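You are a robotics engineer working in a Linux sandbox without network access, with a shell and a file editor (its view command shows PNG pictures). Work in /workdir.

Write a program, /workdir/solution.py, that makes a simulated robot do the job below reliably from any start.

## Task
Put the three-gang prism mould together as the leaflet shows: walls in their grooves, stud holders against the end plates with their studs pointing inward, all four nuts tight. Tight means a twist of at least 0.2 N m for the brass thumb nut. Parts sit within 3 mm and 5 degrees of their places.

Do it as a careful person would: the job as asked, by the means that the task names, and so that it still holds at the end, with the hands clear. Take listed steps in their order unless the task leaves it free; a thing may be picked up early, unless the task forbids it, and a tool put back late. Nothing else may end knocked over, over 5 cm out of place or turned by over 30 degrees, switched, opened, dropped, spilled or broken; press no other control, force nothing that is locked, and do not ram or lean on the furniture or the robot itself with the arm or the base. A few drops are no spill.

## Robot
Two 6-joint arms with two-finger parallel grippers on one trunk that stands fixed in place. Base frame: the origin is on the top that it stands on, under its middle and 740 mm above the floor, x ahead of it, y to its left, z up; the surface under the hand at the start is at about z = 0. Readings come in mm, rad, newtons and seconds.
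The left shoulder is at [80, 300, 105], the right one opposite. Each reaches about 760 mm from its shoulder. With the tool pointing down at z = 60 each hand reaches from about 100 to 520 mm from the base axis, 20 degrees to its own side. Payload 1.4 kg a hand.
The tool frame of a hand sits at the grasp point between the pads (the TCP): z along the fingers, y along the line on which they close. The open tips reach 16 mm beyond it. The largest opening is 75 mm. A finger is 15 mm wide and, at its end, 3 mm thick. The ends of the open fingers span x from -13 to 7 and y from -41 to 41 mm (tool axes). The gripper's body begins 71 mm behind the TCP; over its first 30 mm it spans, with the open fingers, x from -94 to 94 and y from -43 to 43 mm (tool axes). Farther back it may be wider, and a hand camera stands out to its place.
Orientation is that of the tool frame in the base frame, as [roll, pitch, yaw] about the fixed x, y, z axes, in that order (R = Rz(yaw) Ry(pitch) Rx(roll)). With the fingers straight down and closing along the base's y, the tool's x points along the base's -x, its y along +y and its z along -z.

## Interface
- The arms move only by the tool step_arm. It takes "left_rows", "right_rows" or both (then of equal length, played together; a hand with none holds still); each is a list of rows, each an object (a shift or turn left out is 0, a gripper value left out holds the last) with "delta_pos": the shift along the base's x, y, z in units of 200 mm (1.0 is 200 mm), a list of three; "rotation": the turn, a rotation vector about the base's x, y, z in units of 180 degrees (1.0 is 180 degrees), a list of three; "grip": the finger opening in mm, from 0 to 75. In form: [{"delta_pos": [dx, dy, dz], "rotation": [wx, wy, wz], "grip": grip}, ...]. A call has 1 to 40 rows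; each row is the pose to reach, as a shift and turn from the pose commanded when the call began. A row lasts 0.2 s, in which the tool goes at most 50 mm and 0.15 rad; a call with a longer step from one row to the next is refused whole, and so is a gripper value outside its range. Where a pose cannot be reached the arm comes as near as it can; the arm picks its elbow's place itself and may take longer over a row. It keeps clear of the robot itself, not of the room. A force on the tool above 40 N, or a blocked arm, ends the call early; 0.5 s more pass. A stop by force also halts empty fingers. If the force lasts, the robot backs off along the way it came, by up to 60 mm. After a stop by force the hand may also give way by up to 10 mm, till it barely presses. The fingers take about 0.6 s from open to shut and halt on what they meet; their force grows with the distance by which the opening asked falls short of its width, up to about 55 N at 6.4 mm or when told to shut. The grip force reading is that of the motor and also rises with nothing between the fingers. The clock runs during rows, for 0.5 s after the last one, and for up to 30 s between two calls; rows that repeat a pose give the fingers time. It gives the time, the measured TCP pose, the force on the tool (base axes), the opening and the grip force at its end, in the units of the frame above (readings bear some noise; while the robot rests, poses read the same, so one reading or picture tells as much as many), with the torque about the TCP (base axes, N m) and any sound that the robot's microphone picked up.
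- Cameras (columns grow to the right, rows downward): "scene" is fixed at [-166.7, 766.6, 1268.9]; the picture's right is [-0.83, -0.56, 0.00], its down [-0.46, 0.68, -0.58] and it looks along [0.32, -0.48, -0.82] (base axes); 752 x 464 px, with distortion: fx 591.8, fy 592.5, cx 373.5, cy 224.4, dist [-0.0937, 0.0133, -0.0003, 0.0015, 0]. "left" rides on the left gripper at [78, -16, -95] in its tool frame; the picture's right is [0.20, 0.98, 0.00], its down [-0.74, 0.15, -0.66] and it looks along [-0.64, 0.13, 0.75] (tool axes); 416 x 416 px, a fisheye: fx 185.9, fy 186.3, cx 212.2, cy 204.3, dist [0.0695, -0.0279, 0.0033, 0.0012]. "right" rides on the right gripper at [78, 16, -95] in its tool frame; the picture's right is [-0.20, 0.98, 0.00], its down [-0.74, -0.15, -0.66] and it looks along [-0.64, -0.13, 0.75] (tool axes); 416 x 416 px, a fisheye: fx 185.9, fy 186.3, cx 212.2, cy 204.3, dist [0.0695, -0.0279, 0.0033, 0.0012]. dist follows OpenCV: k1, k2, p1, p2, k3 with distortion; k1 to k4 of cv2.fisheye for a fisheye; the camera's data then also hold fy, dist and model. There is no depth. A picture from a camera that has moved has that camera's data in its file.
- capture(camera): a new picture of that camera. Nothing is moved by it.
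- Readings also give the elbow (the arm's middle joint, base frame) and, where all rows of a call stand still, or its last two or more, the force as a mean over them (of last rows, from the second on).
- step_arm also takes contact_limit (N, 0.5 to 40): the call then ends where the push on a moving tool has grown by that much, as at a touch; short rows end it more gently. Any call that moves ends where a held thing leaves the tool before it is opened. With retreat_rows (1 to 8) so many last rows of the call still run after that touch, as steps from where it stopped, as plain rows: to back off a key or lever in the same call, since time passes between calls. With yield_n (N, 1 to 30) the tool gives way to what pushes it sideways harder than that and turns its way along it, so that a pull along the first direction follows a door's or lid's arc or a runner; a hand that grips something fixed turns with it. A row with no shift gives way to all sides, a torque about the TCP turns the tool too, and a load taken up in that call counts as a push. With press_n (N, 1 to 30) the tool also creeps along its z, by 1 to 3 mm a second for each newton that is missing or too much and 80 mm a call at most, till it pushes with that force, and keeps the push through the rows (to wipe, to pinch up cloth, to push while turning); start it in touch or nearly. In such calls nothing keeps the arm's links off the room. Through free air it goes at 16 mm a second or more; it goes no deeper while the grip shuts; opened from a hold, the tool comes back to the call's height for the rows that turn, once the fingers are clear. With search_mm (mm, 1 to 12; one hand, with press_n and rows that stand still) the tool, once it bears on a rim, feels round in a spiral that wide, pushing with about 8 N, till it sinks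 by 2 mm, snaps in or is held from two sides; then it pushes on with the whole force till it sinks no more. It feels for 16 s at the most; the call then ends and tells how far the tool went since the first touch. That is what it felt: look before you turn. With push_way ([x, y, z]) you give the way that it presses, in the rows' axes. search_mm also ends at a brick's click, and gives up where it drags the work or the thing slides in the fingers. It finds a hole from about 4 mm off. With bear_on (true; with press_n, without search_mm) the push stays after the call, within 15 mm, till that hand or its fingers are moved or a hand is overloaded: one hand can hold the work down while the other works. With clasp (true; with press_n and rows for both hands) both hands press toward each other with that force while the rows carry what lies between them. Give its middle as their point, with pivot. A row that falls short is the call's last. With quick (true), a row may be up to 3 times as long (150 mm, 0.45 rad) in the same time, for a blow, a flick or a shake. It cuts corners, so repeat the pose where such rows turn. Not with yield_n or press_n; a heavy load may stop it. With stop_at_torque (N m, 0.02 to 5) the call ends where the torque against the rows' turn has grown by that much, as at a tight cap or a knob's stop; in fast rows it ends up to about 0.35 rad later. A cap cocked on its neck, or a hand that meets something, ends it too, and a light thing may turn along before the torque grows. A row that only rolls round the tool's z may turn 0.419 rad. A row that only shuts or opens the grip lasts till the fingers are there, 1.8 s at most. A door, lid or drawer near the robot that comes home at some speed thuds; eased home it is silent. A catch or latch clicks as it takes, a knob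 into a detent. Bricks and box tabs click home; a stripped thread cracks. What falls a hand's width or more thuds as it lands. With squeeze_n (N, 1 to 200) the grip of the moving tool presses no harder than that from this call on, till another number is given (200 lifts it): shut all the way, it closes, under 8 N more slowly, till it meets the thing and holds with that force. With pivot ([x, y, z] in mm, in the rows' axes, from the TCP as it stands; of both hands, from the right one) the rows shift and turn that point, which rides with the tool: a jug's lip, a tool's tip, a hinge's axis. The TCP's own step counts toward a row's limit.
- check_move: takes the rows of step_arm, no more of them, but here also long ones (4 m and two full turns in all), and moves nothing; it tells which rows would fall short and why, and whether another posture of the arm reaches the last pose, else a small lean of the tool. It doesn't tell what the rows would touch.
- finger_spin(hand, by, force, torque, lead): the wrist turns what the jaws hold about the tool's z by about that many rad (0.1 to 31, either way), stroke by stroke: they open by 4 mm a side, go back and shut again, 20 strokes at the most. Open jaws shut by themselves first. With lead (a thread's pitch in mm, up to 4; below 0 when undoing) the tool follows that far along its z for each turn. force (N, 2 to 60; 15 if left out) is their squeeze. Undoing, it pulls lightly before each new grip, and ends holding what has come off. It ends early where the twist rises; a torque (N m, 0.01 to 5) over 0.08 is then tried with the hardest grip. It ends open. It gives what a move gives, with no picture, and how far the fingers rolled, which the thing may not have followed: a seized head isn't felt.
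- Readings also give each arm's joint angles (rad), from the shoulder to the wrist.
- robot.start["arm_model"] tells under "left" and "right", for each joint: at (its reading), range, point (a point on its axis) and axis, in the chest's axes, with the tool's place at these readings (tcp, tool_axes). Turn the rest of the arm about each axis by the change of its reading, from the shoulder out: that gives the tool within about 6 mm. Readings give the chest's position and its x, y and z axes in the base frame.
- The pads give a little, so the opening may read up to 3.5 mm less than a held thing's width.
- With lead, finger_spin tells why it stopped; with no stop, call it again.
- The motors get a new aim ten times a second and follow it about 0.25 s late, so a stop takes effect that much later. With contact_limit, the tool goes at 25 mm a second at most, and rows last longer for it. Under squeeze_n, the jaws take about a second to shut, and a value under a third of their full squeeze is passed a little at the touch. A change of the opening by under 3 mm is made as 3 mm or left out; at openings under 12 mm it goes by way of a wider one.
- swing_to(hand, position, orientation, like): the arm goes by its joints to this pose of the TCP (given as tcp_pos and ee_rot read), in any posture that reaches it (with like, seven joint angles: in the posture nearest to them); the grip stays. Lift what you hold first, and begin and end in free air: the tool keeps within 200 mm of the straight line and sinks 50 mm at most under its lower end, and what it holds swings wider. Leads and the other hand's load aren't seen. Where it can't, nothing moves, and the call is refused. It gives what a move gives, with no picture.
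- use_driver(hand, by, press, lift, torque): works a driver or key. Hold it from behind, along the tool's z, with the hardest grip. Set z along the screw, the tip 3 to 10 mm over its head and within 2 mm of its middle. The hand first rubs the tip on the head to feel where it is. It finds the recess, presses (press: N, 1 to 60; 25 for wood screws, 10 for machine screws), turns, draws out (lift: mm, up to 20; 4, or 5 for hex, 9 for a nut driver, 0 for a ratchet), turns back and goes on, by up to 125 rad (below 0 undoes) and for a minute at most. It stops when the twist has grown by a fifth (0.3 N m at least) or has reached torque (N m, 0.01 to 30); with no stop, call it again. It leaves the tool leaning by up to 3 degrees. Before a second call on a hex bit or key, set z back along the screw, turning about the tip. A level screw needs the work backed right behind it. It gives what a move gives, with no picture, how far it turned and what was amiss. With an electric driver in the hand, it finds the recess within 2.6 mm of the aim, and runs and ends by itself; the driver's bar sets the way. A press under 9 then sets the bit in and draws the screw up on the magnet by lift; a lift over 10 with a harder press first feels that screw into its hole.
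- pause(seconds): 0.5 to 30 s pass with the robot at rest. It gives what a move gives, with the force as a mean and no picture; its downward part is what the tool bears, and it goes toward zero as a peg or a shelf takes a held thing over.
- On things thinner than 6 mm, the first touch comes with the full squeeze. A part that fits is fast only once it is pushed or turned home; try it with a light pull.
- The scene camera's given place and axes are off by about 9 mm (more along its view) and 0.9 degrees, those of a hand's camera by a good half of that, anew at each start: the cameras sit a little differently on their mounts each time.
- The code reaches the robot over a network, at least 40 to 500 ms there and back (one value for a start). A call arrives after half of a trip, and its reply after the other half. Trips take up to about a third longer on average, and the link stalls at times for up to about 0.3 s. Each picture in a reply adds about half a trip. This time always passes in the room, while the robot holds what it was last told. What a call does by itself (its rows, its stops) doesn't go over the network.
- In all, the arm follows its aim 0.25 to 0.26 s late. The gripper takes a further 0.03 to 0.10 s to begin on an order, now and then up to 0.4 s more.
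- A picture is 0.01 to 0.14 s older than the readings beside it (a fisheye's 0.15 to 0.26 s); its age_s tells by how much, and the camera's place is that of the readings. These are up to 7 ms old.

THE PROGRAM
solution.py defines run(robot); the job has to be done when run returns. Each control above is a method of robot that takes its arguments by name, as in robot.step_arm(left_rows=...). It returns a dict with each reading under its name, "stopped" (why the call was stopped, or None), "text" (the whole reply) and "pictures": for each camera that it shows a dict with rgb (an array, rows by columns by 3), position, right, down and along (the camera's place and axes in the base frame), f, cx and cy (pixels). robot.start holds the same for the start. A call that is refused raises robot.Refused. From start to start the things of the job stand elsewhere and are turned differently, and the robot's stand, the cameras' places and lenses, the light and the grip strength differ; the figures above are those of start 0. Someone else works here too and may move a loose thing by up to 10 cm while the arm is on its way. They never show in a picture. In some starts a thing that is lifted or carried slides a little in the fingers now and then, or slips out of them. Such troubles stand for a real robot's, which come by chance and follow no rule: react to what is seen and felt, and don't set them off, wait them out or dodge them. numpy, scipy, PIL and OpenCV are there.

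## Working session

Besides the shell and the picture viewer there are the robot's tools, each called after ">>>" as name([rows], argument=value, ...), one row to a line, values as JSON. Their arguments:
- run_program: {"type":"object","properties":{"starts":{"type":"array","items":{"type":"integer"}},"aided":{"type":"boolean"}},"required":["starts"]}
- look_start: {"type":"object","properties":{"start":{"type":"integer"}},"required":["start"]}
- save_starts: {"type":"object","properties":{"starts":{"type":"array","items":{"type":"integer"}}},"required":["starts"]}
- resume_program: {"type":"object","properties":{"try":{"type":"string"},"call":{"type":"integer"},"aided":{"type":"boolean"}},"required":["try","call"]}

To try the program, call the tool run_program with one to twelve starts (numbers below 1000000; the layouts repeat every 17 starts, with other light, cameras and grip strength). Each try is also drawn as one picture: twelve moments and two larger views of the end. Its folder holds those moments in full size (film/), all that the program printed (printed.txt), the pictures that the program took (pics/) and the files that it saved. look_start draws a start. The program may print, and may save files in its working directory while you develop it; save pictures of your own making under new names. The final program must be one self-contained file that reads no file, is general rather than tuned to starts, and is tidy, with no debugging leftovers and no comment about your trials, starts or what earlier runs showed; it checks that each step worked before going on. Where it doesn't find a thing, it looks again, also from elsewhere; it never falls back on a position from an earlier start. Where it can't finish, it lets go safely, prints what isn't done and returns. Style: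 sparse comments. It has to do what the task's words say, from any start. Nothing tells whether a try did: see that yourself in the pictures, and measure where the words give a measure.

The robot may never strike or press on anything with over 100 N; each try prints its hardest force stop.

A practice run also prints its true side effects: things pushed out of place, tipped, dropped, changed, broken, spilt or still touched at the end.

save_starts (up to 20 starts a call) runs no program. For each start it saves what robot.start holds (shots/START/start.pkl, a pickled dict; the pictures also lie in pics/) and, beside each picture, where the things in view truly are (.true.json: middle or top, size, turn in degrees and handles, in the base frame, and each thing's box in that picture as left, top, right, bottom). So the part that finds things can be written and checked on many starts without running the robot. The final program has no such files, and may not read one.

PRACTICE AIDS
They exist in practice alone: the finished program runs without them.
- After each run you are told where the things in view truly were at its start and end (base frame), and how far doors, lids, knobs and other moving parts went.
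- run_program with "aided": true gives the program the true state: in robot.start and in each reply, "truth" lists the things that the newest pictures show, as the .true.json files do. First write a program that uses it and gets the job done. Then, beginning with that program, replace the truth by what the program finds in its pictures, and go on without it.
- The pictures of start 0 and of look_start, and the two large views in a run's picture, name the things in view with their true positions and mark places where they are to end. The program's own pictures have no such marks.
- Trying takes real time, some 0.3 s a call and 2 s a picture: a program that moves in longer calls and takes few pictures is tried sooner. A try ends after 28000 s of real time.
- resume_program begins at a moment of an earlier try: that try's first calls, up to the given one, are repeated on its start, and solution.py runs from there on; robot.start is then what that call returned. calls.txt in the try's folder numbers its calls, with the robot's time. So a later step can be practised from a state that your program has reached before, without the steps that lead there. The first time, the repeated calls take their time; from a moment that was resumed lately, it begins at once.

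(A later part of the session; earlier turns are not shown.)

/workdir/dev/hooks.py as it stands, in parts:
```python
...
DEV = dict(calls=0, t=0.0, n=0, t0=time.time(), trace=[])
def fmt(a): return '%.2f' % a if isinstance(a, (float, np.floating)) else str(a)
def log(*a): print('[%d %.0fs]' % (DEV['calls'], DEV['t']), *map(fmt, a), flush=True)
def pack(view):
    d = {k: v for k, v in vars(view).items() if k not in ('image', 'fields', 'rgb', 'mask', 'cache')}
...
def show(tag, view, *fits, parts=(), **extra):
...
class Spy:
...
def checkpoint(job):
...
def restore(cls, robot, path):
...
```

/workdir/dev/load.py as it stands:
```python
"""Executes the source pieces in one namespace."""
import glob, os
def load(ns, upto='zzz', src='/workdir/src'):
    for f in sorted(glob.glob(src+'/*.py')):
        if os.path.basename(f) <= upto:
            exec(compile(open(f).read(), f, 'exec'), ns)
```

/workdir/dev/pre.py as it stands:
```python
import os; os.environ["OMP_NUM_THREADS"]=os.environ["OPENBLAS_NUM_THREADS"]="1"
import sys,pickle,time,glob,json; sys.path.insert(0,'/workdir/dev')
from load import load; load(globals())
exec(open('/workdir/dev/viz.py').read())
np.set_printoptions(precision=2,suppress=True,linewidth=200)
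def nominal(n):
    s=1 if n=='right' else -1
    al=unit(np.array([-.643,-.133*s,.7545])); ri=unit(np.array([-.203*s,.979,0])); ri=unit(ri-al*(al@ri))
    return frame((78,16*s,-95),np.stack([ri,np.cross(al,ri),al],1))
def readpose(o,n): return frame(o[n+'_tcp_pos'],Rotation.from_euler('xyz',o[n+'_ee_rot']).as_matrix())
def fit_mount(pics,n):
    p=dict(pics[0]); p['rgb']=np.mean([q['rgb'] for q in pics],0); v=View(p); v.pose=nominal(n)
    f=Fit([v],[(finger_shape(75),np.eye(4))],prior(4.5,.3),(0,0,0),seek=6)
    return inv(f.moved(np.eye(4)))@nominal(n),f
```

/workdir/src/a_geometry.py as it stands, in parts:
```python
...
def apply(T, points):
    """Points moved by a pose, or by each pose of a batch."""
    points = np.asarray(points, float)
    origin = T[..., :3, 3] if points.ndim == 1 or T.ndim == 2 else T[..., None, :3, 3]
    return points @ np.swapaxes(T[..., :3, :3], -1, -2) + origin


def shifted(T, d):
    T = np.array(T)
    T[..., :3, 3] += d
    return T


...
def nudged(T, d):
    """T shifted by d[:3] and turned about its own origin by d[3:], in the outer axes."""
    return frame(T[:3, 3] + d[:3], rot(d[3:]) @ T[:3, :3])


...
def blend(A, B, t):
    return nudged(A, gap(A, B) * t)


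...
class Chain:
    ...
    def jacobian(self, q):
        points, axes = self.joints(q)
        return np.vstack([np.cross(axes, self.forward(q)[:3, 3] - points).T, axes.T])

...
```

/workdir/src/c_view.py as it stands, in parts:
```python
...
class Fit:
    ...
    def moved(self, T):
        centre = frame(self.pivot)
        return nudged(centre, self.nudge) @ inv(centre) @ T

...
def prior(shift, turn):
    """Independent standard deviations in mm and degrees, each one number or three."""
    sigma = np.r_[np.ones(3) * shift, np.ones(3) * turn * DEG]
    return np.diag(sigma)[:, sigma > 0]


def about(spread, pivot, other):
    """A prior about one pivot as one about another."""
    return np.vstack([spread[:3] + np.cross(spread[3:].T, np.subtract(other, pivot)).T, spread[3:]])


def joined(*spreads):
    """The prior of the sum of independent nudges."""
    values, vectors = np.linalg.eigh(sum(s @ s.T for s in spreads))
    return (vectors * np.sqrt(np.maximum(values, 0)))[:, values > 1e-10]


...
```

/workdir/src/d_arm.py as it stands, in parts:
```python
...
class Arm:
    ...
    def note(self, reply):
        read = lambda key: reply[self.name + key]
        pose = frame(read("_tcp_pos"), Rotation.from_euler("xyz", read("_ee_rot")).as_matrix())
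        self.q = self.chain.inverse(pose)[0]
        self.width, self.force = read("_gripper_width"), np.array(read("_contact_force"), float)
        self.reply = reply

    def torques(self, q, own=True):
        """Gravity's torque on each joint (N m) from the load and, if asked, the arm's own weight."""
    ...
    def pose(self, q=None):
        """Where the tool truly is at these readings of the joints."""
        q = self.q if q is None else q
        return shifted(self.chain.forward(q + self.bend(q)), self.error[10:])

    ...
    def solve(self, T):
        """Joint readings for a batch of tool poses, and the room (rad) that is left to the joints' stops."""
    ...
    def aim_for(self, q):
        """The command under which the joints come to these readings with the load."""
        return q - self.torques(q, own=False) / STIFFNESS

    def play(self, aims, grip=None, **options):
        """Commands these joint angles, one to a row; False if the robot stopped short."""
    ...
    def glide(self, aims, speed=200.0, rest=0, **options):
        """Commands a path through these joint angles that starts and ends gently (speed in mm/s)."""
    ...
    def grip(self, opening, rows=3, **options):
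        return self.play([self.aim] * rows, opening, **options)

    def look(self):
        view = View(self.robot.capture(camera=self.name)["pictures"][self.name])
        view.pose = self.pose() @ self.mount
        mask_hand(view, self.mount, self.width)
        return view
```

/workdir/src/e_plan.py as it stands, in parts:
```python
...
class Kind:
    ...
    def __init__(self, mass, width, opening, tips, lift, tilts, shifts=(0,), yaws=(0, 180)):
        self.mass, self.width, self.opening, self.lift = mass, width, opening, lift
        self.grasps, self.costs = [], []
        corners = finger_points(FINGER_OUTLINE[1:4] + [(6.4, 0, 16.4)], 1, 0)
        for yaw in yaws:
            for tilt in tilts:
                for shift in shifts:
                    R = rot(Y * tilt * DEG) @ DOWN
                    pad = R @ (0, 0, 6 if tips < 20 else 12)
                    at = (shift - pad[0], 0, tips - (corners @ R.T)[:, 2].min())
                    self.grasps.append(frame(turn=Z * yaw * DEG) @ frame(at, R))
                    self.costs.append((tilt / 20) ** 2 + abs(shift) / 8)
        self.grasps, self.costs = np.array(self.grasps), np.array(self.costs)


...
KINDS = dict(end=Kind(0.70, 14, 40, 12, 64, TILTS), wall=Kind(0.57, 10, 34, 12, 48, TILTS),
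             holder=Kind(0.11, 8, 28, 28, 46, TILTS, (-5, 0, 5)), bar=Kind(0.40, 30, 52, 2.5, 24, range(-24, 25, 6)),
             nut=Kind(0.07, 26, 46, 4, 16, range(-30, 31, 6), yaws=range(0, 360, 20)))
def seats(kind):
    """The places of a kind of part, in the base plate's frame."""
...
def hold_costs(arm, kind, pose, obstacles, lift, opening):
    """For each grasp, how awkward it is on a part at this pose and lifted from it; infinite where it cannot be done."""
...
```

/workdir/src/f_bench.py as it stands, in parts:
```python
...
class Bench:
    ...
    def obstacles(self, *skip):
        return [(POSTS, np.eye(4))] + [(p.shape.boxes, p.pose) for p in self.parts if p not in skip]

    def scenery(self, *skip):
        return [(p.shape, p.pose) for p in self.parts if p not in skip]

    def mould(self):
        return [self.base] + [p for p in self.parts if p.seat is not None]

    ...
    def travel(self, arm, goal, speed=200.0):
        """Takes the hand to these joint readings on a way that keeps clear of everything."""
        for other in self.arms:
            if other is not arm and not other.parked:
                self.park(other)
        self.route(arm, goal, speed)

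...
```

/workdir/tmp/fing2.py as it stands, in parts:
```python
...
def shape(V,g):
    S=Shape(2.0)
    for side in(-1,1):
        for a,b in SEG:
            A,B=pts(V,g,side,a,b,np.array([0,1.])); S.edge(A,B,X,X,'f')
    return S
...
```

>>> run_program(starts=[0,8], aided=true)

```text
start 0: the program ran to its end; ended at 87 s after 61 calls; force stops 0; side effects: none; picture: runs/006_start0/film.png
truly, at the start (base frame, mm): studded base plate middle [385.0, -34.0, 34.0], turned -96.0 degrees; grooved end plate middle [460.0, 462.0, 20.0], turned 65.0 degrees; grooved end plate middle [245.0, 380.0, 20.0], turned -90.0 degrees; mould wall middle [199.0, 246.0, 20.0], turned -115.0 degrees; mould wall middle [278.0, 263.0, 20.0], turned -80.0 degrees; mould wall middle [338.0, 222.0, 20.0], turned -91.0 degrees; mould wall middle [442.0, 245.0, 20.0], turned 120.0 degrees; brass stud holder middle [244.0, -222.0, 28.0], turned -93.0 degrees; brass stud holder middle [241.0, -282.0, 28.0], turned -93.0 degrees; brass stud holder middle [238.0, -342.0, 28.0], turned -93.0 degrees; brass stud holder middle [316.0, -211.0, 28.0], turned 87.0 degrees; brass stud holder middle [313.0, -271.0, 28.0], turned 87.0 degrees; brass stud holder middle [310.0, -331.0, 28.0], turned 87.0 degrees; blue clamp bar middle [388.0, -407.0, 5.0], turned -91.0 degrees; blue clamp bar middle [295.0, -561.0, 5.0], turned 117.0 degrees; brass thumb nut middle [138.0, 49.0, 8.0], turned 83.0 degrees
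truly, at the end (base frame, mm): studded base plate middle [385.0, -34.0, 34.0], turned -96.0 degrees; grooved end plate middle [460.0, 462.0, 20.0], turned 65.0 degrees; grooved end plate middle [245.0, 380.0, 20.0], turned -90.0 degrees; mould wall middle [199.0, 246.0, 20.0], turned -115.0 degrees; mould wall middle [278.0, 263.0, 20.0], turned -80.0 degrees; mould wall middle [338.0, 222.0, 20.0], turned -91.0 degrees; mould wall middle [442.0, 245.0, 20.0], turned 120.0 degrees; brass stud holder middle [244.0, -222.0, 28.0], turned -93.0 degrees; brass stud holder middle [241.0, -282.0, 28.0], turned -93.0 degrees; brass stud holder middle [238.0, -342.0, 28.0], turned -93.0 degrees; brass stud holder middle [316.0, -211.0, 28.0], turned 87.0 degrees; brass stud holder middle [313.0, -271.0, 28.0], turned 87.0 degrees; brass stud holder middle [310.0, -331.0, 28.0], turned 87.0 degrees; blue clamp bar middle [388.0, -407.0, 5.0], turned -91.0 degrees; blue clamp bar middle [295.0, -561.0, 5.0], turned 117.0 degrees; brass thumb nut middle [240.0, -2.0, 8.0], turned -19.0 degrees
3 1 -0.02
[7 0s] TEXT left hand would fall short: row 1 (row 1: joint 4 at its end (1 is at the shoulder); short by 5.0 mm and 0.017 rad; no clear posture reaches the last pose from here; it does with the tool turned by [0.175, -0.192, -0.035] rad about the base axes)
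[7 0s] 5 1 0.10
[8 0s] TEXT every row is in reach
[8 0s] 5 1 0.05
[9 0s] TEXT every row is in reach
[9 0s] 5 1 0.02
[10 0s] TEXT every row is in reach
[10 0s] 5 1 0.00
[11 0s] TEXT every row is in reach
[11 0s] 5 1 -0.02
[12 0s] TEXT every row is in reach
[12 0s] 5 -1 0.10
[13 0s] TEXT every row is in reach
[13 0s] 5 -1 0.05
[14 0s] TEXT every row is in reach
[14 0s] 5 -1 0.02
[15 0s] TEXT every row is in reach
[15 0s] 5 -1 0.00
[16 0s] TEXT every row is in reach
[16 0s] 5 -1 -0.02
[17 0s] TEXT every row is in reach
[17 0s] route left 2 12.00
[18 5s] route right 2 12.00
[19 7s] route right 2 12.00
[21 11s] adjust [0.1]
[21 11s] route right 2 12.00
[23 16s] adjust [1.8 1.6]
[23 16s] route right 2 12.00
[25 19s] adjust [1.9 2.4 1.3]
[25 19s] route right 4 12.00
[29 26s] adjust [2.2 2.1 1.7 1.6]
[29 26s] route right 4 0.31
[32 30s] adjust [2.2 2.2 1.9 1.5 1.4]
[32 30s] route right 2 11.49
[34 33s] adjust [2.1 2.3 1.8 1.6 1.8 2.2]
[34 33s] route right 2 12.00
[36 36s] adjust [2.  2.4 1.8 1.8 1.8 2.1 1.6]
[36 36s] route right 2 12.00
[38 40s] adjust [2.  2.4 1.8 1.8 1.8 2.1 1.6 1.2]
[38 40s] error right [  1.1   -1.96 -11.48  23.72   6.82  -6.14   0.37   4.1    2.34  10.73] [ 0.01 -0.    1.78] [378.26 -31.96] 84.88
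[38 40s] route right 2 12.00
[40 47s] route left 2 12.00
[42 50s] adjust [2.  2.4 1.8 1.8 1.8 2.1 1.6 1.2 0.1]
[42 50s] route left 2 12.00
[44 55s] adjust [2.  2.4 1.8 1.8 1.8 2.1 1.6 1.1 0.5 0.4]
[44 55s] route left 4 4.09
[47 62s] adjust [2.  2.4 1.8 1.8 1.8 2.1 1.6 1.1 1.2 0.2 1.1]
[47 62s] route left 4 12.00
[52 71s] adjust [2.  2.4 1.8 1.8 1.8 2.1 1.6 1.1 1.1 0.5 1.3 1.1]
[52 71s] route left 2 12.00
[54 73s] adjust [2.  2.4 1.8 1.8 1.8 2.1 1.6 1.2 1.4 0.5 1.4 1.2 1.8]
[54 73s] route left 2 12.00
[56 78s] adjust [2.  2.4 1.8 1.8 1.8 2.1 1.6 1.1 1.5 0.8 1.2 1.4 1.8 2. ]
[56 78s] route left 2 12.00
[58 80s] adjust [2.  2.4 1.8 1.8 1.8 2.1 1.6 1.1 1.4 1.1 1.3 1.5 1.8 2.  1.3]
[58 80s] route left 2 12.00
[60 83s] adjust [2.  2.4 1.8 1.8 1.8 2.1 1.6 1.1 1.6 1.1 1.  1.6 1.8 1.9 1.4 1.4]
[60 83s] error left [-10.28 -16.54 -15.4   42.82  -5.03   8.77   1.11   4.74   8.27   8.37] [ 1.44 -0.28 -2.03] [378.12 -33.25] 84.58
[60 83s] route left 2 12.00
[61 87s] CHECKPOINT 61
[61 87s] 69.80 8.82

start 8: the program ran to its end; ended at 91 s after 60 calls; force stops 0; side effects: none; picture: runs/006_start8/film.png
truly, at the start (base frame, mm): studded base plate middle [383.0, 91.0, 34.0], turned -93.0 degrees; grooved end plate middle [322.0, 568.0, 20.0], turned -109.0 degrees; grooved end plate middle [258.0, 482.0, 20.0], turned 71.0 degrees; mould wall middle [225.0, 271.0, 20.0], turned -106.0 degrees; mould wall middle [308.0, 332.0, 20.0], turned -91.0 degrees; mould wall middle [372.0, 332.0, 20.0], turned -75.0 degrees; mould wall middle [488.0, 482.0, 20.0], turned -48.0 degrees; brass stud holder middle [236.0, -183.0, 28.0], turned -83.0 degrees; brass stud holder middle [243.0, -243.0, 28.0], turned -83.0 degrees; brass stud holder middle [250.0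, -302.0, 28.0], turned -83.0 degrees; brass stud holder middle [306.0, -160.0, 28.0], turned 97.0 degrees; brass stud holder middle [313.0, -219.0, 28.0], turned 97.0 degrees; brass stud holder middle [320.0, -279.0, 28.0], turned 97.0 degrees; blue clamp bar middle [326.0, -476.0, 5.0], turned 85.0 degrees; blue clamp bar middle [390.0, -381.0, 5.0], turned -89.0 degrees; brass thumb nut middle [163.0, 158.0, 8.0], turned 21.0 degrees
truly, at the end (base frame, mm): studded base plate middle [383.0, 91.0, 34.0], turned -93.0 degrees; grooved end plate middle [322.0, 568.0, 20.0], turned -109.0 degrees; grooved end plate middle [258.0, 482.0, 20.0], turned 71.0 degrees; mould wall middle [225.0, 271.0, 20.0], turned -106.0 degrees; mould wall middle [308.0, 332.0, 20.0], turned -91.0 degrees; mould wall middle [372.0, 332.0, 20.0], turned -75.0 degrees; mould wall middle [488.0, 482.0, 20.0], turned -48.0 degrees; brass stud holder middle [243.0, -243.0, 28.0], turned -83.0 degrees; brass stud holder middle [250.0, -302.0, 28.0], turned -83.0 degrees; brass stud holder middle [306.0, -160.0, 28.0], turned 97.0 degrees; brass stud holder middle [313.0, -219.0, 28.0], turned 97.0 degrees; brass stud holder middle [320.0, -279.0, 28.0], turned 97.0 degrees; blue clamp bar middle [326.0, -476.0, 5.0], turned 85.0 degrees; blue clamp bar middle [390.0, -381.0, 5.0], turned -89.0 degrees; brass thumb nut middle [163.0, 158.0, 8.0], turned 21.0 degrees; brass thumb nut middle [208.0, 97.0, 8.0], turned 32.0 degrees
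] 3 1 -0.02
[7 0s] TEXT left hand would fall short: row 1 (row 1: joint 4 at its end (1 is at the shoulder); short by 5.0 mm and 0.017 rad; no clear posture reaches the last pose from here; it does with the tool turned by [0.175, -0.192, -0.035] rad about the base axes)
[7 0s] 5 1 0.10
[8 0s] TEXT every row is in reach
[8 0s] 5 1 0.05
[9 0s] TEXT every row is in reach
[9 0s] 5 1 0.02
[10 0s] TEXT every row is in reach
[10 0s] 5 1 0.00
[11 0s] TEXT every row is in reach
[11 0s] 5 1 -0.02
[12 0s] TEXT every row is in reach
[12 0s] 5 -1 0.10
[13 0s] TEXT every row is in reach
[13 0s] 5 -1 0.05
[14 0s] TEXT every row is in reach
[14 0s] 5 -1 0.02
[15 0s] TEXT every row is in reach
[15 0s] 5 -1 0.00
[16 0s] TEXT every row is in reach
[16 0s] 5 -1 -0.02
[17 0s] TEXT every row is in reach
[17 0s] route left 2 12.00
[18 3s] route right 2 12.00
[19 6s] route right 2 12.00
[21 10s] adjust [0.4]
[21 10s] route right 2 12.00
[23 14s] adjust [0.3 0.6]
[23 14s] route right 2 5.21
[26 21s] adjust [0.5 1.6 1.1]
[26 21s] route right 2 2.91
[28 26s] adjust [0.9 1.7 1.2 1.2]
[28 26s] route right 2 1.40
[30 29s] adjust [0.8 1.7 1.2 1.4 1.1]
[30 29s] route right 2 10.92
[32 33s] adjust [0.9 1.6 1.2 1.4 1.3 1. ]
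[32 33s] route right 2 10.45
[34 36s] adjust [0.9 1.6 1.2 1.4 1.3 1.  0.6]
[34 36s] route right 2 12.00
[36 38s] adjust [1.  1.4 1.4 1.4 1.4 0.9 0.6 2.2]
[36 38s] error right [ -0.45 -16.08 -13.19 -19.58  40.15 -59.11   0.96   3.99   4.62   9.91] [-0.02  0.    1.96] [391.42  84.14] 87.16
[36 38s] route right 2 12.00
[37 42s] route left 2 12.00
[39 46s] adjust [1.  1.4 1.4 1.4 1.4 0.9 0.6 2.2 1. ]
[39 46s] route left 2 12.00
[41 50s] adjust [1.  1.4 1.4 1.4 1.4 0.9 0.6 2.2 1.1 0.9]
[41 50s] route left 2 12.00
[44 58s] adjust [1.  1.4 1.4 1.4 1.4 0.9 0.6 2.2 1.4 0.9 1.1]
[44 58s] route left 4 12.00
[49 68s] adjust [1.  1.4 1.4 1.4 1.4 0.9 0.6 2.2 1.6 0.9 1.1 1.6]
[49 68s] route left 2 12.00
[51 72s] adjust [1.  1.4 1.4 1.4 1.4 0.9 0.6 2.2 1.6 1.1 1.2 1.6 1. ]
[51 72s] route left 2 12.00
[53 76s] adjust [1.  1.4 1.4 1.4 1.4 0.9 0.6 2.2 1.4 1.2 1.4 1.7 1.  1.6]
[53 76s] route left 2 2.19
[55 80s] adjust [1.  1.4 1.4 1.4 1.4 0.9 0.7 2.2 1.9 1.2 1.5 2.2 1.  1.9 3.6]
[55 80s] route left 4 12.00
[59 88s] adjust [1.  1.4 1.4 1.4 1.4 0.9 0.6 2.2 1.9 0.9 1.9 2.2 1.3 2.  3.6 1.8]
[59 88s] error left [ -4.63 -12.96  -8.91  36.96  51.22  15.22   0.83   4.12   6.83  12.4 ] [ 5.37 -4.48  3.23] [379.9   93.99] 88.07
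[59 88s] route left 2 12.00
[60 90s] CHECKPOINT 60
[60 90s] 72.27 8.64
```

```bash
cd /workdir; python3 - <<'E'
p='dev/hooks.py'; s=open(p).read()
s=s.replace("""def log(*a): print('[%d %.0fs]' % (DEV['calls'], DEV['t']), *map(fmt, a), flush=True)""","""def log(*a):
    with open('log.txt', 'a') as f: print('[%d %.0fs]' % (DEV['calls'], DEV['t']), *map(fmt, a), file=f)""")
open(p,'w').write(s)
E
cat > src/g_handle.py <<'E'


# ---------------------------------------------------------------- taking hold and letting go

class Handler(Bench):
    def reach(self, arm, T, speed=80.0, tries=3, within=1.2, **options):
        """Brings the tool straight to a nearby pose, making up for friction."""
        goal = arm.solve(T)[0]
        lever = np.linalg.norm(arm.chain.jacobian(goal)[:3], axis=0) + 90
        way = arm.aim_for(arm.solve(np.array([blend(arm.pose(), T, t) for t in (0.25, 0.5, 0.75, 1)]))[0])
        lead = FRICTION * np.sign(goal - arm.q) * (np.abs(goal - arm.q) > 0.002)
        arm.glide(way + lead, speed, rest=1, **options)
        for _ in range(tries - 1):
            miss = goal - arm.q
            off = np.abs(miss) * lever > within
            if not off.any() or arm.reply["stopped"]:
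                break
            pushing = (arm.aim - arm.aim_for(arm.q)) * np.sign(miss) > 0.5 * FRICTION
            arm.play([np.where(off, np.where(pushing, arm.aim + miss, arm.aim_for(goal) + FRICTION * np.sign(miss)), arm.aim)] * 2)
        miss = gap(arm.pose(), T)
        log("reach", miss[:3], miss[3:] / DEG, ((arm.aim - arm.q) * 1000).round())  # dbg
        return miss

    def sight(self, arm, part, shift, turn):
        """A resting part's pose as this arm sees it, or None if it is not where it was thought to be."""
        view, centre = arm.look(), part.pose[:3, 3]
        spread = joined(about(ARM_SLACK, arm.pose()[:3, 3], centre), prior((shift, shift, 0), (0, 0, turn)))
        fit = Fit([view], [(part.shape, part.pose)], spread, centre, self.scenery(part), seek=4)
        show("sight " + part.kind, view, fit)  # dbg
        log("sight", part.kind, fit.nudge[:3], fit.nudge[3:] / DEG, fit.support, fit.seen)  # dbg
        if fit.support < 0.6 or fit.seen < 15:
            return None
        part.pose = nudged(part.pose, fit.nudge * (1, 1, 0, 0, 0, 1))
        return fit.moved(nudged(part.pose, -fit.nudge * (1, 1, 0, 0, 0, 1)))

    def pick(self, arm, part, grasp):
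        K = KINDS[part.kind]
        over = Z * (part.shape.boxes[:, 1, 2].max() - K.tips + 10)
        arm.grip(K.opening, 1)
        self.travel(arm, arm.solve(shifted(part.pose @ grasp, over + 12 * Z))[0])
        seen = self.sight(arm, part, 6, 3)
        self.reach(arm, shifted(seen @ grasp, over), tries=1)
        seen = self.sight(arm, part, 1.5, 1)
        self.reach(arm, seen @ grasp)
        seen = self.sight(arm, part, 1, 1)
        log("before closing", gap(arm.pose(), seen @ grasp)[:3])  # dbg
        arm.grip(0, 4)
        log("closed", arm.width, arm.reply[arm.name + "_grasp_force"])  # dbg
        arm.part, arm.held = part, inv(arm.pose()) @ seen
        arm.load = (K.mass, apply(arm.held, part.shape.boxes.mean((0, 1))))
        self.reach(arm, shifted(arm.pose(), 25 * Z), 50, tries=1)
        self.sight_held(arm, arm.look())

    def sight_held(self, arm, view):
        part, tool = arm.part, arm.pose()
        R = np.kron(np.eye(2), tool[:3, :3])
        fit = Fit([view], [(part.shape, tool @ arm.held)], R @ prior((2, 1.2, 2), (0.6, 1.5, 0.6)), tool[:3, 3])
        arm.held = inv(tool) @ fit.moved(tool @ arm.held)
        d = R.T @ fit.nudge  # dbg
        log("held", d[:3], d[3:] / DEG, fit.support, fit.seen, "at", arm.held[:3, 3])  # dbg
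        show("held " + part.kind, view, fit)  # dbg
        return fit

    def sight_mould(self, arm, view, last=None, slack=1.0):
        """The base plate's pose as this arm sees it."""
        tool = arm.pose()
        move = np.eye(4) if last is None else last @ inv(self.base.pose)
        held = [(arm.part.shape, tool @ arm.held)] if arm.part else []
        fit = Fit([view], [(p.shape, move @ p.pose) for p in self.mould()], slack * ARM_SLACK, tool[:3, 3],
                  self.scenery(arm.part, *self.mould()) + held)
        log("mould", fit.nudge[:3], fit.nudge[3:] / DEG, fit.support, fit.seen)  # dbg
        show("mould", view, fit)  # dbg
        return fit.moved(move @ self.base.pose)
E
sed -i 's/self.mass, self.width, self.opening, self.lift = mass, width, opening, lift/self.mass, self.width, self.opening, self.tips, self.lift = mass, width, opening, tips, lift/' src/e_plan.py
cat > solution.py <<'E'
exec(open('/workdir/dev/pre.py').read())
exec(open('/workdir/dev/hooks.py').read())

def choose(b, kind, goals, arms=None):
    best = (np.inf,)
    K = KINDS[kind]
    for a in arms or b.arms:
        for S in goals:
            place = hold_costs(a, kind, b.base.pose @ S, b.obstacles(), K.lift, K.width + 4)
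            for p in b.parts:
                if p.kind == kind and p.seat is None:
                    c = place + hold_costs(a, kind, p.pose, b.obstacles(p), 50, K.opening)
                    if c.min() < best[0]: best = (c.min(), a, p, K.grasps[c.argmin()], S)
    return best

def run(robot):
    robot = Spy(robot)
    b = restore(Handler, robot, '/workdir/runs/006_start0/ckpt/61.pkl')
    for a in b.arms: a.note(robot.start)
    c, a, p, G, S = choose(b, 'end', seats('end'))
    log(c, a.name, p.pose[:3, 3], G[:3, 2])
    b.pick(a, p, G)
    log('force', a.force, (a.aim - a.q) * 1000, a.torques(a.q, False))
    robot.pause(seconds=1.0)
    T = shifted(b.base.pose @ S, 76 * Z) @ inv(a.held)
    b.travel(a, a.solve(T)[0], 150)
    log('force', a.force, (a.aim - a.q) * 1000, a.torques(a.q, False))
    v = a.look(); b.sight_held(a, v); B = b.sight_mould(a, v, slack=2)
    checkpoint(b)
    for k in range(6):
        for dz in (80, 63):
            b.reach(a, shifted(B @ S, dz * Z) @ inv(a.held), 40, tries=1)
            log('force', a.force, (a.aim - a.q) * 1000, a.torques(a.q, False), a.q * 1000)
            v = a.look(); keep = a.held; b.sight_held(a, v); B2 = b.sight_mould(a, v, B, .5)
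            d = gap(S, inv(B2) @ a.pose() @ a.held); log('REL', d[:3], d[3:] / DEG); a.held = keep
        if k == 1: B = B2
    checkpoint(b)
E
python3 -c "
exec(open('solution.py').read())"
```

```text
(no output)
```

>>> resume_program(try="006_start0", call=61)

```text
start 0: the program ran to its end; ended at 135 s after 39 calls; force stops 0; side effects: gang end is still touched; picture: runs/007_start0/film.png
truly, at the start (base frame, mm): studded base plate middle [385.0, -34.0, 34.0], turned -96.0 degrees; grooved end plate middle [460.0, 462.0, 20.0], turned 65.0 degrees; grooved end plate middle [245.0, 380.0, 20.0], turned -90.0 degrees; mould wall middle [199.0, 246.0, 20.0], turned -115.0 degrees; mould wall middle [278.0, 263.0, 20.0], turned -80.0 degrees; mould wall middle [338.0, 222.0, 20.0], turned -91.0 degrees; mould wall middle [442.0, 245.0, 20.0], turned 120.0 degrees; brass stud holder middle [244.0, -222.0, 28.0], turned -93.0 degrees; brass stud holder middle [241.0, -282.0, 28.0], turned -93.0 degrees; brass stud holder middle [238.0, -342.0, 28.0], turned -93.0 degrees; brass stud holder middle [316.0, -211.0, 28.0], turned 87.0 degrees; brass stud holder middle [313.0, -271.0, 28.0], turned 87.0 degrees; brass stud holder middle [310.0, -331.0, 28.0], turned 87.0 degrees; blue clamp bar middle [388.0, -407.0, 5.0], turned -91.0 degrees; blue clamp bar middle [295.0, -561.0, 5.0], turned 117.0 degrees; brass thumb nut middle [138.0, 49.0, 8.0], turned 83.0 degrees
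truly, at the end (base frame, mm): studded base plate middle [385.0, -34.0, 34.0], turned -96.0 degrees; grooved end plate middle [395.0, 58.0, 88.0], turned 85.0 degrees; grooved end plate middle [245.0, 380.0, 20.0], turned -90.0 degrees; mould wall middle [199.0, 246.0, 20.0], turned -115.0 degrees; mould wall middle [278.0, 263.0, 20.0], turned -80.0 degrees; mould wall middle [338.0, 222.0, 20.0], turned -91.0 degrees; mould wall middle [442.0, 245.0, 20.0], turned 120.0 degrees; brass stud holder middle [244.0, -222.0, 28.0], turned -93.0 degrees; brass stud holder middle [241.0, -282.0, 28.0], turned -93.0 degrees; brass stud holder middle [238.0, -342.0, 28.0], turned -93.0 degrees; brass stud holder middle [316.0, -211.0, 28.0], turned 87.0 degrees; brass stud holder middle [313.0, -271.0, 28.0], turned 87.0 degrees; brass stud holder middle [310.0, -331.0, 28.0], turned 87.0 degrees; blue clamp bar middle [388.0, -407.0, 5.0], turned -91.0 degrees; blue clamp bar middle [295.0, -561.0, 5.0], turned 117.0 degrees; brass thumb nut middle [138.0, 49.0, 8.0], turned 83.0 degrees
```

```bash
cd /workdir; cat runs/007_start0/log.txt; ls runs/007_start0/dbg | grep jpg | head -12; head -3 runs/007_start0/calls.txt; tail -2 runs/007_start0/calls.txt
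cat > dev/sheet.py <<'E'
import sys,glob,cv2,numpy as np
# usage: sheet.py run cols scale pattern...   (crop with CROP=y0,y1,x0,x1)
import os
run,cols,sc=sys.argv[1],int(sys.argv[2]),float(sys.argv[3]); fs=[]
for p in sys.argv[4:]: fs+=sorted(glob.glob(f'/workdir/runs/{run}/dbg/{p}*.jpg'))
y0,y1,x0,x1=map(int,os.environ.get('CROP','0,600,0,832').split(','))
ims=[]
for f in fs:
    im=cv2.imread(f); t=im[:18,:420].copy(); im=im[y0:y1,x0:x1].copy(); im[:18,:min(420,im.shape[1])]=t[:,:im.shape[1]]; ims.append(cv2.resize(im,None,fx=sc,fy=sc,interpolation=cv2.INTER_AREA if sc<1 else cv2.INTER_CUBIC))
h=max(i.shape[0] for i in ims); w=max(i.shape[1] for i in ims)
W=np.zeros((h*((len(ims)+cols-1)//cols),w*min(cols,len(ims)),3),np.uint8)
for k,i in enumerate(ims): W[k//cols*h:k//cols*h+i.shape[0],k%cols*w:k%cols*w+i.shape[1]]=i
cv2.imwrite('/workdir/tmp/a.png',W); print(len(ims))
E
python3 dev/sheet.py 007_start0 2 1 00[67]?_sight 0076 0080
```

```text
[61 0s] 1.52 left [460. 462.   0.] [-0.1   0.   -0.99]
[62 88s] route left 2 7.46
[64 91s] sight end [-11.73   1.66  -3.27] [ 0.47  0.09 -0.56] 0.88 156.56
[65 93s] reach [ 1.29 -0.31  2.41] [-0.18 -0.37 -0.01] [ -6. -12.   1.  -2.   2.  -7.]
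[66 93s] sight end [-0.8   2.18 -2.95] [0.16 0.04 0.22] 0.81 155.91
[67 95s] reach [ 0.39 -0.04  0.15] [-0.05 -0.17 -0.01] [-6. 10. 11. -9. -9. -7.]
[68 95s] sight end [ 0.36 -0.13 -3.98] [ 0.14 -0.26 -0.07] 0.80 162.92
[68 95s] before closing [ 0.6  -0.15 -0.88]
[69 97s] closed 13.90 55.00
[70 99s] reach [-2.06 -0.15  2.96] [-0.15 -0.08  0.05] [ -2. -57. -26.  13.   9.  -2.]
[71 99s] held [ 0.18 -0.19 -0.16] [-0.01 -0.28  0.09] 0.73 95.78 at [ 1.58  0.09 27.19]
[71 99s] force [-0.7 -0.2 -8.7] [ -2.49 -56.58 -26.38  13.21   8.71  -2.34] [ 0.    2.84  1.72 -0.01 -0.12  0.01]
[72 101s] route left 4 1.50
[75 108s] force [ 6.1 -2.6 -5. ] [  0.94 -56.51  -0.92  -6.12  -6.42   8.46] [ 0.    2.76  1.71  0.    0.1  -0.01]
[76 108s] held [-0.07  0.01  2.23] [ 0.2  -0.83  0.04] 0.85 96.32 at [ 1.11  0.   29.45]
[76 108s] mould [-1.61  0.86 -1.7 ] [ 0.32  0.65 -0.13] 0.93 121.47
[76 108s] CHECKPOINT 76
[77 110s] reach [-1.71  1.09 -0.22] [ 0.49  0.57 -0.15] [  1. -17. -38.  27. -17.  -1.]
[77 110s] force [-2.6  1.9 -7.9] [  0.9  -17.34 -37.64  26.55 -16.78  -0.94] [ 0.    2.74  1.68 -0.02  0.11 -0.01] [ 606.39  624.    996.15 1387.92 1609.75  495.12]
[78 110s] held [ 0.14  0.   -0.24] [-0.    0.47 -0.03] 0.87 97.32 at [ 1.49  0.01 29.19]
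[78 110s] mould [-0.4   0.08 -0.23] [-0.    0.15  0.09] 0.97 130.08
[78 110s] REL [-0.8  -1.25 80.71] [-0.29  0.42  0.09]
[79 113s] reach [-2.74  1.59  2.91] [ 0.16  0.19 -0.19] [  1. -54.  -7.   8. -11.  -1.]
[79 113s] force [ 5.2 -3.7 -5.4] [  0.92 -53.95  -7.49   7.71 -10.85  -1.45] [ 0.    2.75  1.68 -0.04  0.11 -0.01] [ 606.38  626.46 1072.97 1317.19 1610.82  495.63]
[80 113s] held [-0.02  0.06  0.55] [ 0.16 -0.2   0.06] 0.81 96.76 at [ 0.98 -0.02 30.  ]
[80 113s] mould [0.16 0.13 0.07] [-0.03  0.01  0.1 ] 0.90 121.35
[80 113s] REL [-1.27 -2.29 59.52] [-0.41  0.26  0.01]
[81 115s] reach [-2.35  1.01 -0.95] [0.4  0.56 0.24] [  1. -22. -27.  20. -11.  -1.]
[81 115s] force [-2.3 -0.4 -7.1] [  0.94 -22.14 -26.94  19.98 -10.61  -1.  ] [ 0.    2.74  1.67 -0.03  0.11 -0.01] [ 606.35  628.81  985.45 1394.49 1610.57  488.17]
[82 115s] held [ 0.59 -0.05 -0.72] [-0.04  0.67 -0.05] 0.84 98.69 at [ 2.04 -0.03 28.72]
[82 115s] mould [-0.46  0.11 -0.27] [ 0.1   0.13 -0.01] 0.92 129.15
[82 115s] REL [-0.73 -1.32 81.91] [-0.07  0.39 -0.18]
[83 117s] reach [-2.14  1.01  2.66] [ 0.16  0.07 -0.08] [  2. -52. -10.   7. -10.   8.]
[83 117s] force [ 4.5 -4.  -4.6] [  1.56 -52.09  -9.81   6.52  -9.58   8.06] [ 0.    2.74  1.68 -0.04  0.11 -0.01] [ 605.73  624.6  1075.3  1318.38 1609.54  493.12]
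[84 117s] held [ 0.55 -0.06 -0.58] [0.01 0.61 0.01] 0.81 98.78 at [ 1.97 -0.07 28.85]
[84 117s] mould [-0.02 -0.03  0.22] [-0.11 -0.04  0.14] 0.94 121.95
[84 117s] REL [-0.59 -0.65 60.66] [ 0.57  0.06 -0.08]
[85 119s] reach [-2.12  1.35 -0.79] [ 0.48  0.52 -0.23] [  1. -21. -29.  21. -10.   5.]
[85 119s] force [-4.8  2.4 -8.7] [  1.14 -21.18 -29.25  20.94  -9.71   4.96] [ 0.    2.74  1.68 -0.02  0.12 -0.01] [ 605.8   626.35  989.18 1391.72 1608.44  498.46]
[86 119s] held [ 0.59 -0.06 -0.71] [-0.02  0.66 -0.04] 0.81 98.88 at [ 2.04 -0.05 28.72]
[86 119s] mould [-0.29  0.41 -0.52] [ 0.11  0.2  -0.03] 0.97 130.03
[86 119s] REL [-1.63 -1.08 82.  ] [-0.12  0.51  0.3 ]
[87 122s] reach [-2.12  1.82  2.25] [0.18 0.25 0.08] [ -1. -51.  -9.   8. -11.  -5.]
[87 122s] force [ 4.7 -3.8 -4.5] [ -0.77 -51.4   -8.98   7.51 -11.19  -5.38] [ 0.    2.75  1.69 -0.03  0.11 -0.01] [ 607.7   622.43 1075.84 1315.6  1609.92  494.8 ]
[88 122s] held [ 1.08 -0.11  3.68] [-0.19 -0.82  0.01] 0.91 92.72 at [ 1.77 -0.01 33.13]
[88 122s] mould [-0.02  0.18 -0.08] [ 0.04  0.08 -0.17] 0.93 123.77
[88 122s] REL [-1.74 -1.49 57.13] [-1.17 -0.01  0.09]
[89 124s] reach [-1.8   1.23 -0.87] [0.5  0.63 0.  ] [  0. -18. -35.  25. -10.   1.]
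[89 124s] force [-3.8  2.7 -8.8] [  0.4  -17.6  -34.57  24.56 -10.22   1.33] [ 0.    2.74  1.68 -0.02  0.11 -0.01] [ 606.53  622.77  994.5  1388.11 1608.95  495.09]
[90 124s] held [ 1.09 -0.09  3.72] [-0.17 -0.89 -0.  ] 0.86 92.68 at [ 1.74  0.   33.18]
[90 124s] mould [-0.51  0.32 -0.41] [ 0.08  0.17 -0.11] 0.95 129.95
[90 124s] REL [-1.41 -1.71 77.56] [-1.74  0.33  0.13]
[91 126s] reach [-1.94  1.06  2.38] [ 0.05  0.04 -0.05] [  1. -53.  -7.   3. -11.   1.]
[91 126s] force [ 3.  -2.7 -5.6] [  0.64 -53.49  -6.56   2.68 -11.12   0.76] [ 0.    2.74  1.68 -0.04  0.11 -0.01] [ 606.29  624.52 1073.43 1320.43 1609.85  495.66]
[92 126s] held [ 1.04 -0.11  3.41] [-0.22 -0.5  -0.03] 0.89 93.92 at [ 1.89  0.01 32.87]
[92 126s] mould [-0.03  0.19 -0.24] [ 0.09  0.04 -0.02] 0.93 120.94
[92 126s] REL [-0.97 -0.96 57.41] [-0.59 -0.1   0.12]
[93 128s] reach [-1.71  0.95 -0.51] [ 0.38  0.53 -0.01] [  1. -19. -33.  22. -11.   1.]
[93 128s] force [-3.8  3.3 -9.6] [  0.54 -19.36 -33.35  22.39 -11.01   1.3 ] [ 0.    2.74  1.68 -0.02  0.11 -0.01] [ 606.39  624.53  993.28 1390.27 1609.75  495.12]
[94 128s] held [ 1.06 -0.15  3.42] [-0.25 -0.65  0.  ] 0.87 92.99 at [ 1.84 -0.02 32.87]
[94 128s] mould [-0.42  0.39 -0.53] [ 0.19  0.21 -0.1 ] 0.97 129.96
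[94 128s] REL [-1.23 -1.36 77.62] [-1.43  0.24  0.13]
[95 130s] reach [-2.53  1.35  2.32] [ 0.11  0.15 -0.04] [  1. -54.  -5.   4. -11.   1.]
[95 130s] force [ 5.5 -3.7 -4.4] [  0.82 -54.17  -4.98   4.02 -11.17   1.08] [ 0.    2.75  1.68 -0.04  0.11 -0.01] [ 606.11  625.2  1071.84 1319.08 1609.9   495.35]
[96 130s] held [ 0.43 -0.03  4.53] [ 0.05 -1.35  0.11] 0.88 93.54 at [ 0.85 -0.04 34.  ]
[96 130s] mould [ 0.58  0.08 -0.09] [ 0.01 -0.04 -0.05] 0.92 121.01
[96 130s] REL [-1.19 -2.1  56.28] [-1.47  0.14 -0.02]
[97 132s] reach [-2.53  1.55  0.1 ] [ 0.38  0.53 -0.01] [  0. -24. -28.  22. -11.   1.]
[97 132s] force [-4.5  2.2 -8.3] [  0.46 -24.17 -27.96  21.8  -11.02   1.22] [ 0.    2.74  1.68 -0.02  0.11 -0.01] [ 606.48  629.33  987.89 1390.86 1609.76  495.2 ]
[98 132s] held [ 1.07 -0.12  3.34] [-0.19 -0.49  0.01] 0.86 93.11 at [ 1.92 -0.02 32.79]
[98 132s] mould [-0.24  0.08 -0.62] [ 0.19  0.14 -0.12] 0.92 129.53
[98 132s] REL [-1.46 -1.89 77.16] [-1.21  0.31  0.14]
[99 135s] reach [-2.53  1.55  2.13] [ 0.17  0.14 -0.04] [  1. -54.  -4.   4. -10.   1.]
[99 135s] force [ 8.2 -5.5 -3.6] [  0.78 -54.28  -4.04   3.67 -10.3    1.05] [ 0.    2.75  1.68 -0.04  0.11 -0.01] [ 606.15  625.31 1070.9  1319.44 1609.03  495.37]
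[100 135s] held [ 1.13 -0.07  3.82] [-0.08 -0.96  0.06] 0.90 93.40 at [ 1.74 -0.03 33.28]
[100 135s] mould [ 0.18 -0.08  0.12] [-0.02 -0.04 -0.03] 0.93 120.10
[100 135s] REL [-1.19 -1.56 56.92] [-1.07  0.05  0.02]
[100 135s] CHECKPOINT 100
0064_sight_end.jpg
0066_sight_end.jpg
0068_sight_end.jpg
0071_held_end.jpg
0076_held_end.jpg
0076_mould.jpg
0078_held_end.jpg
0078_mould.jpg
0080_held_end.jpg
0080_mould.jpg
0082_held_end.jpg
0082_mould.jpg
1 0.1 s capture
2 0.4 s capture
3 0.7 s check_move
99 134.7 s step_arm
100 134.8 s capture
7
```

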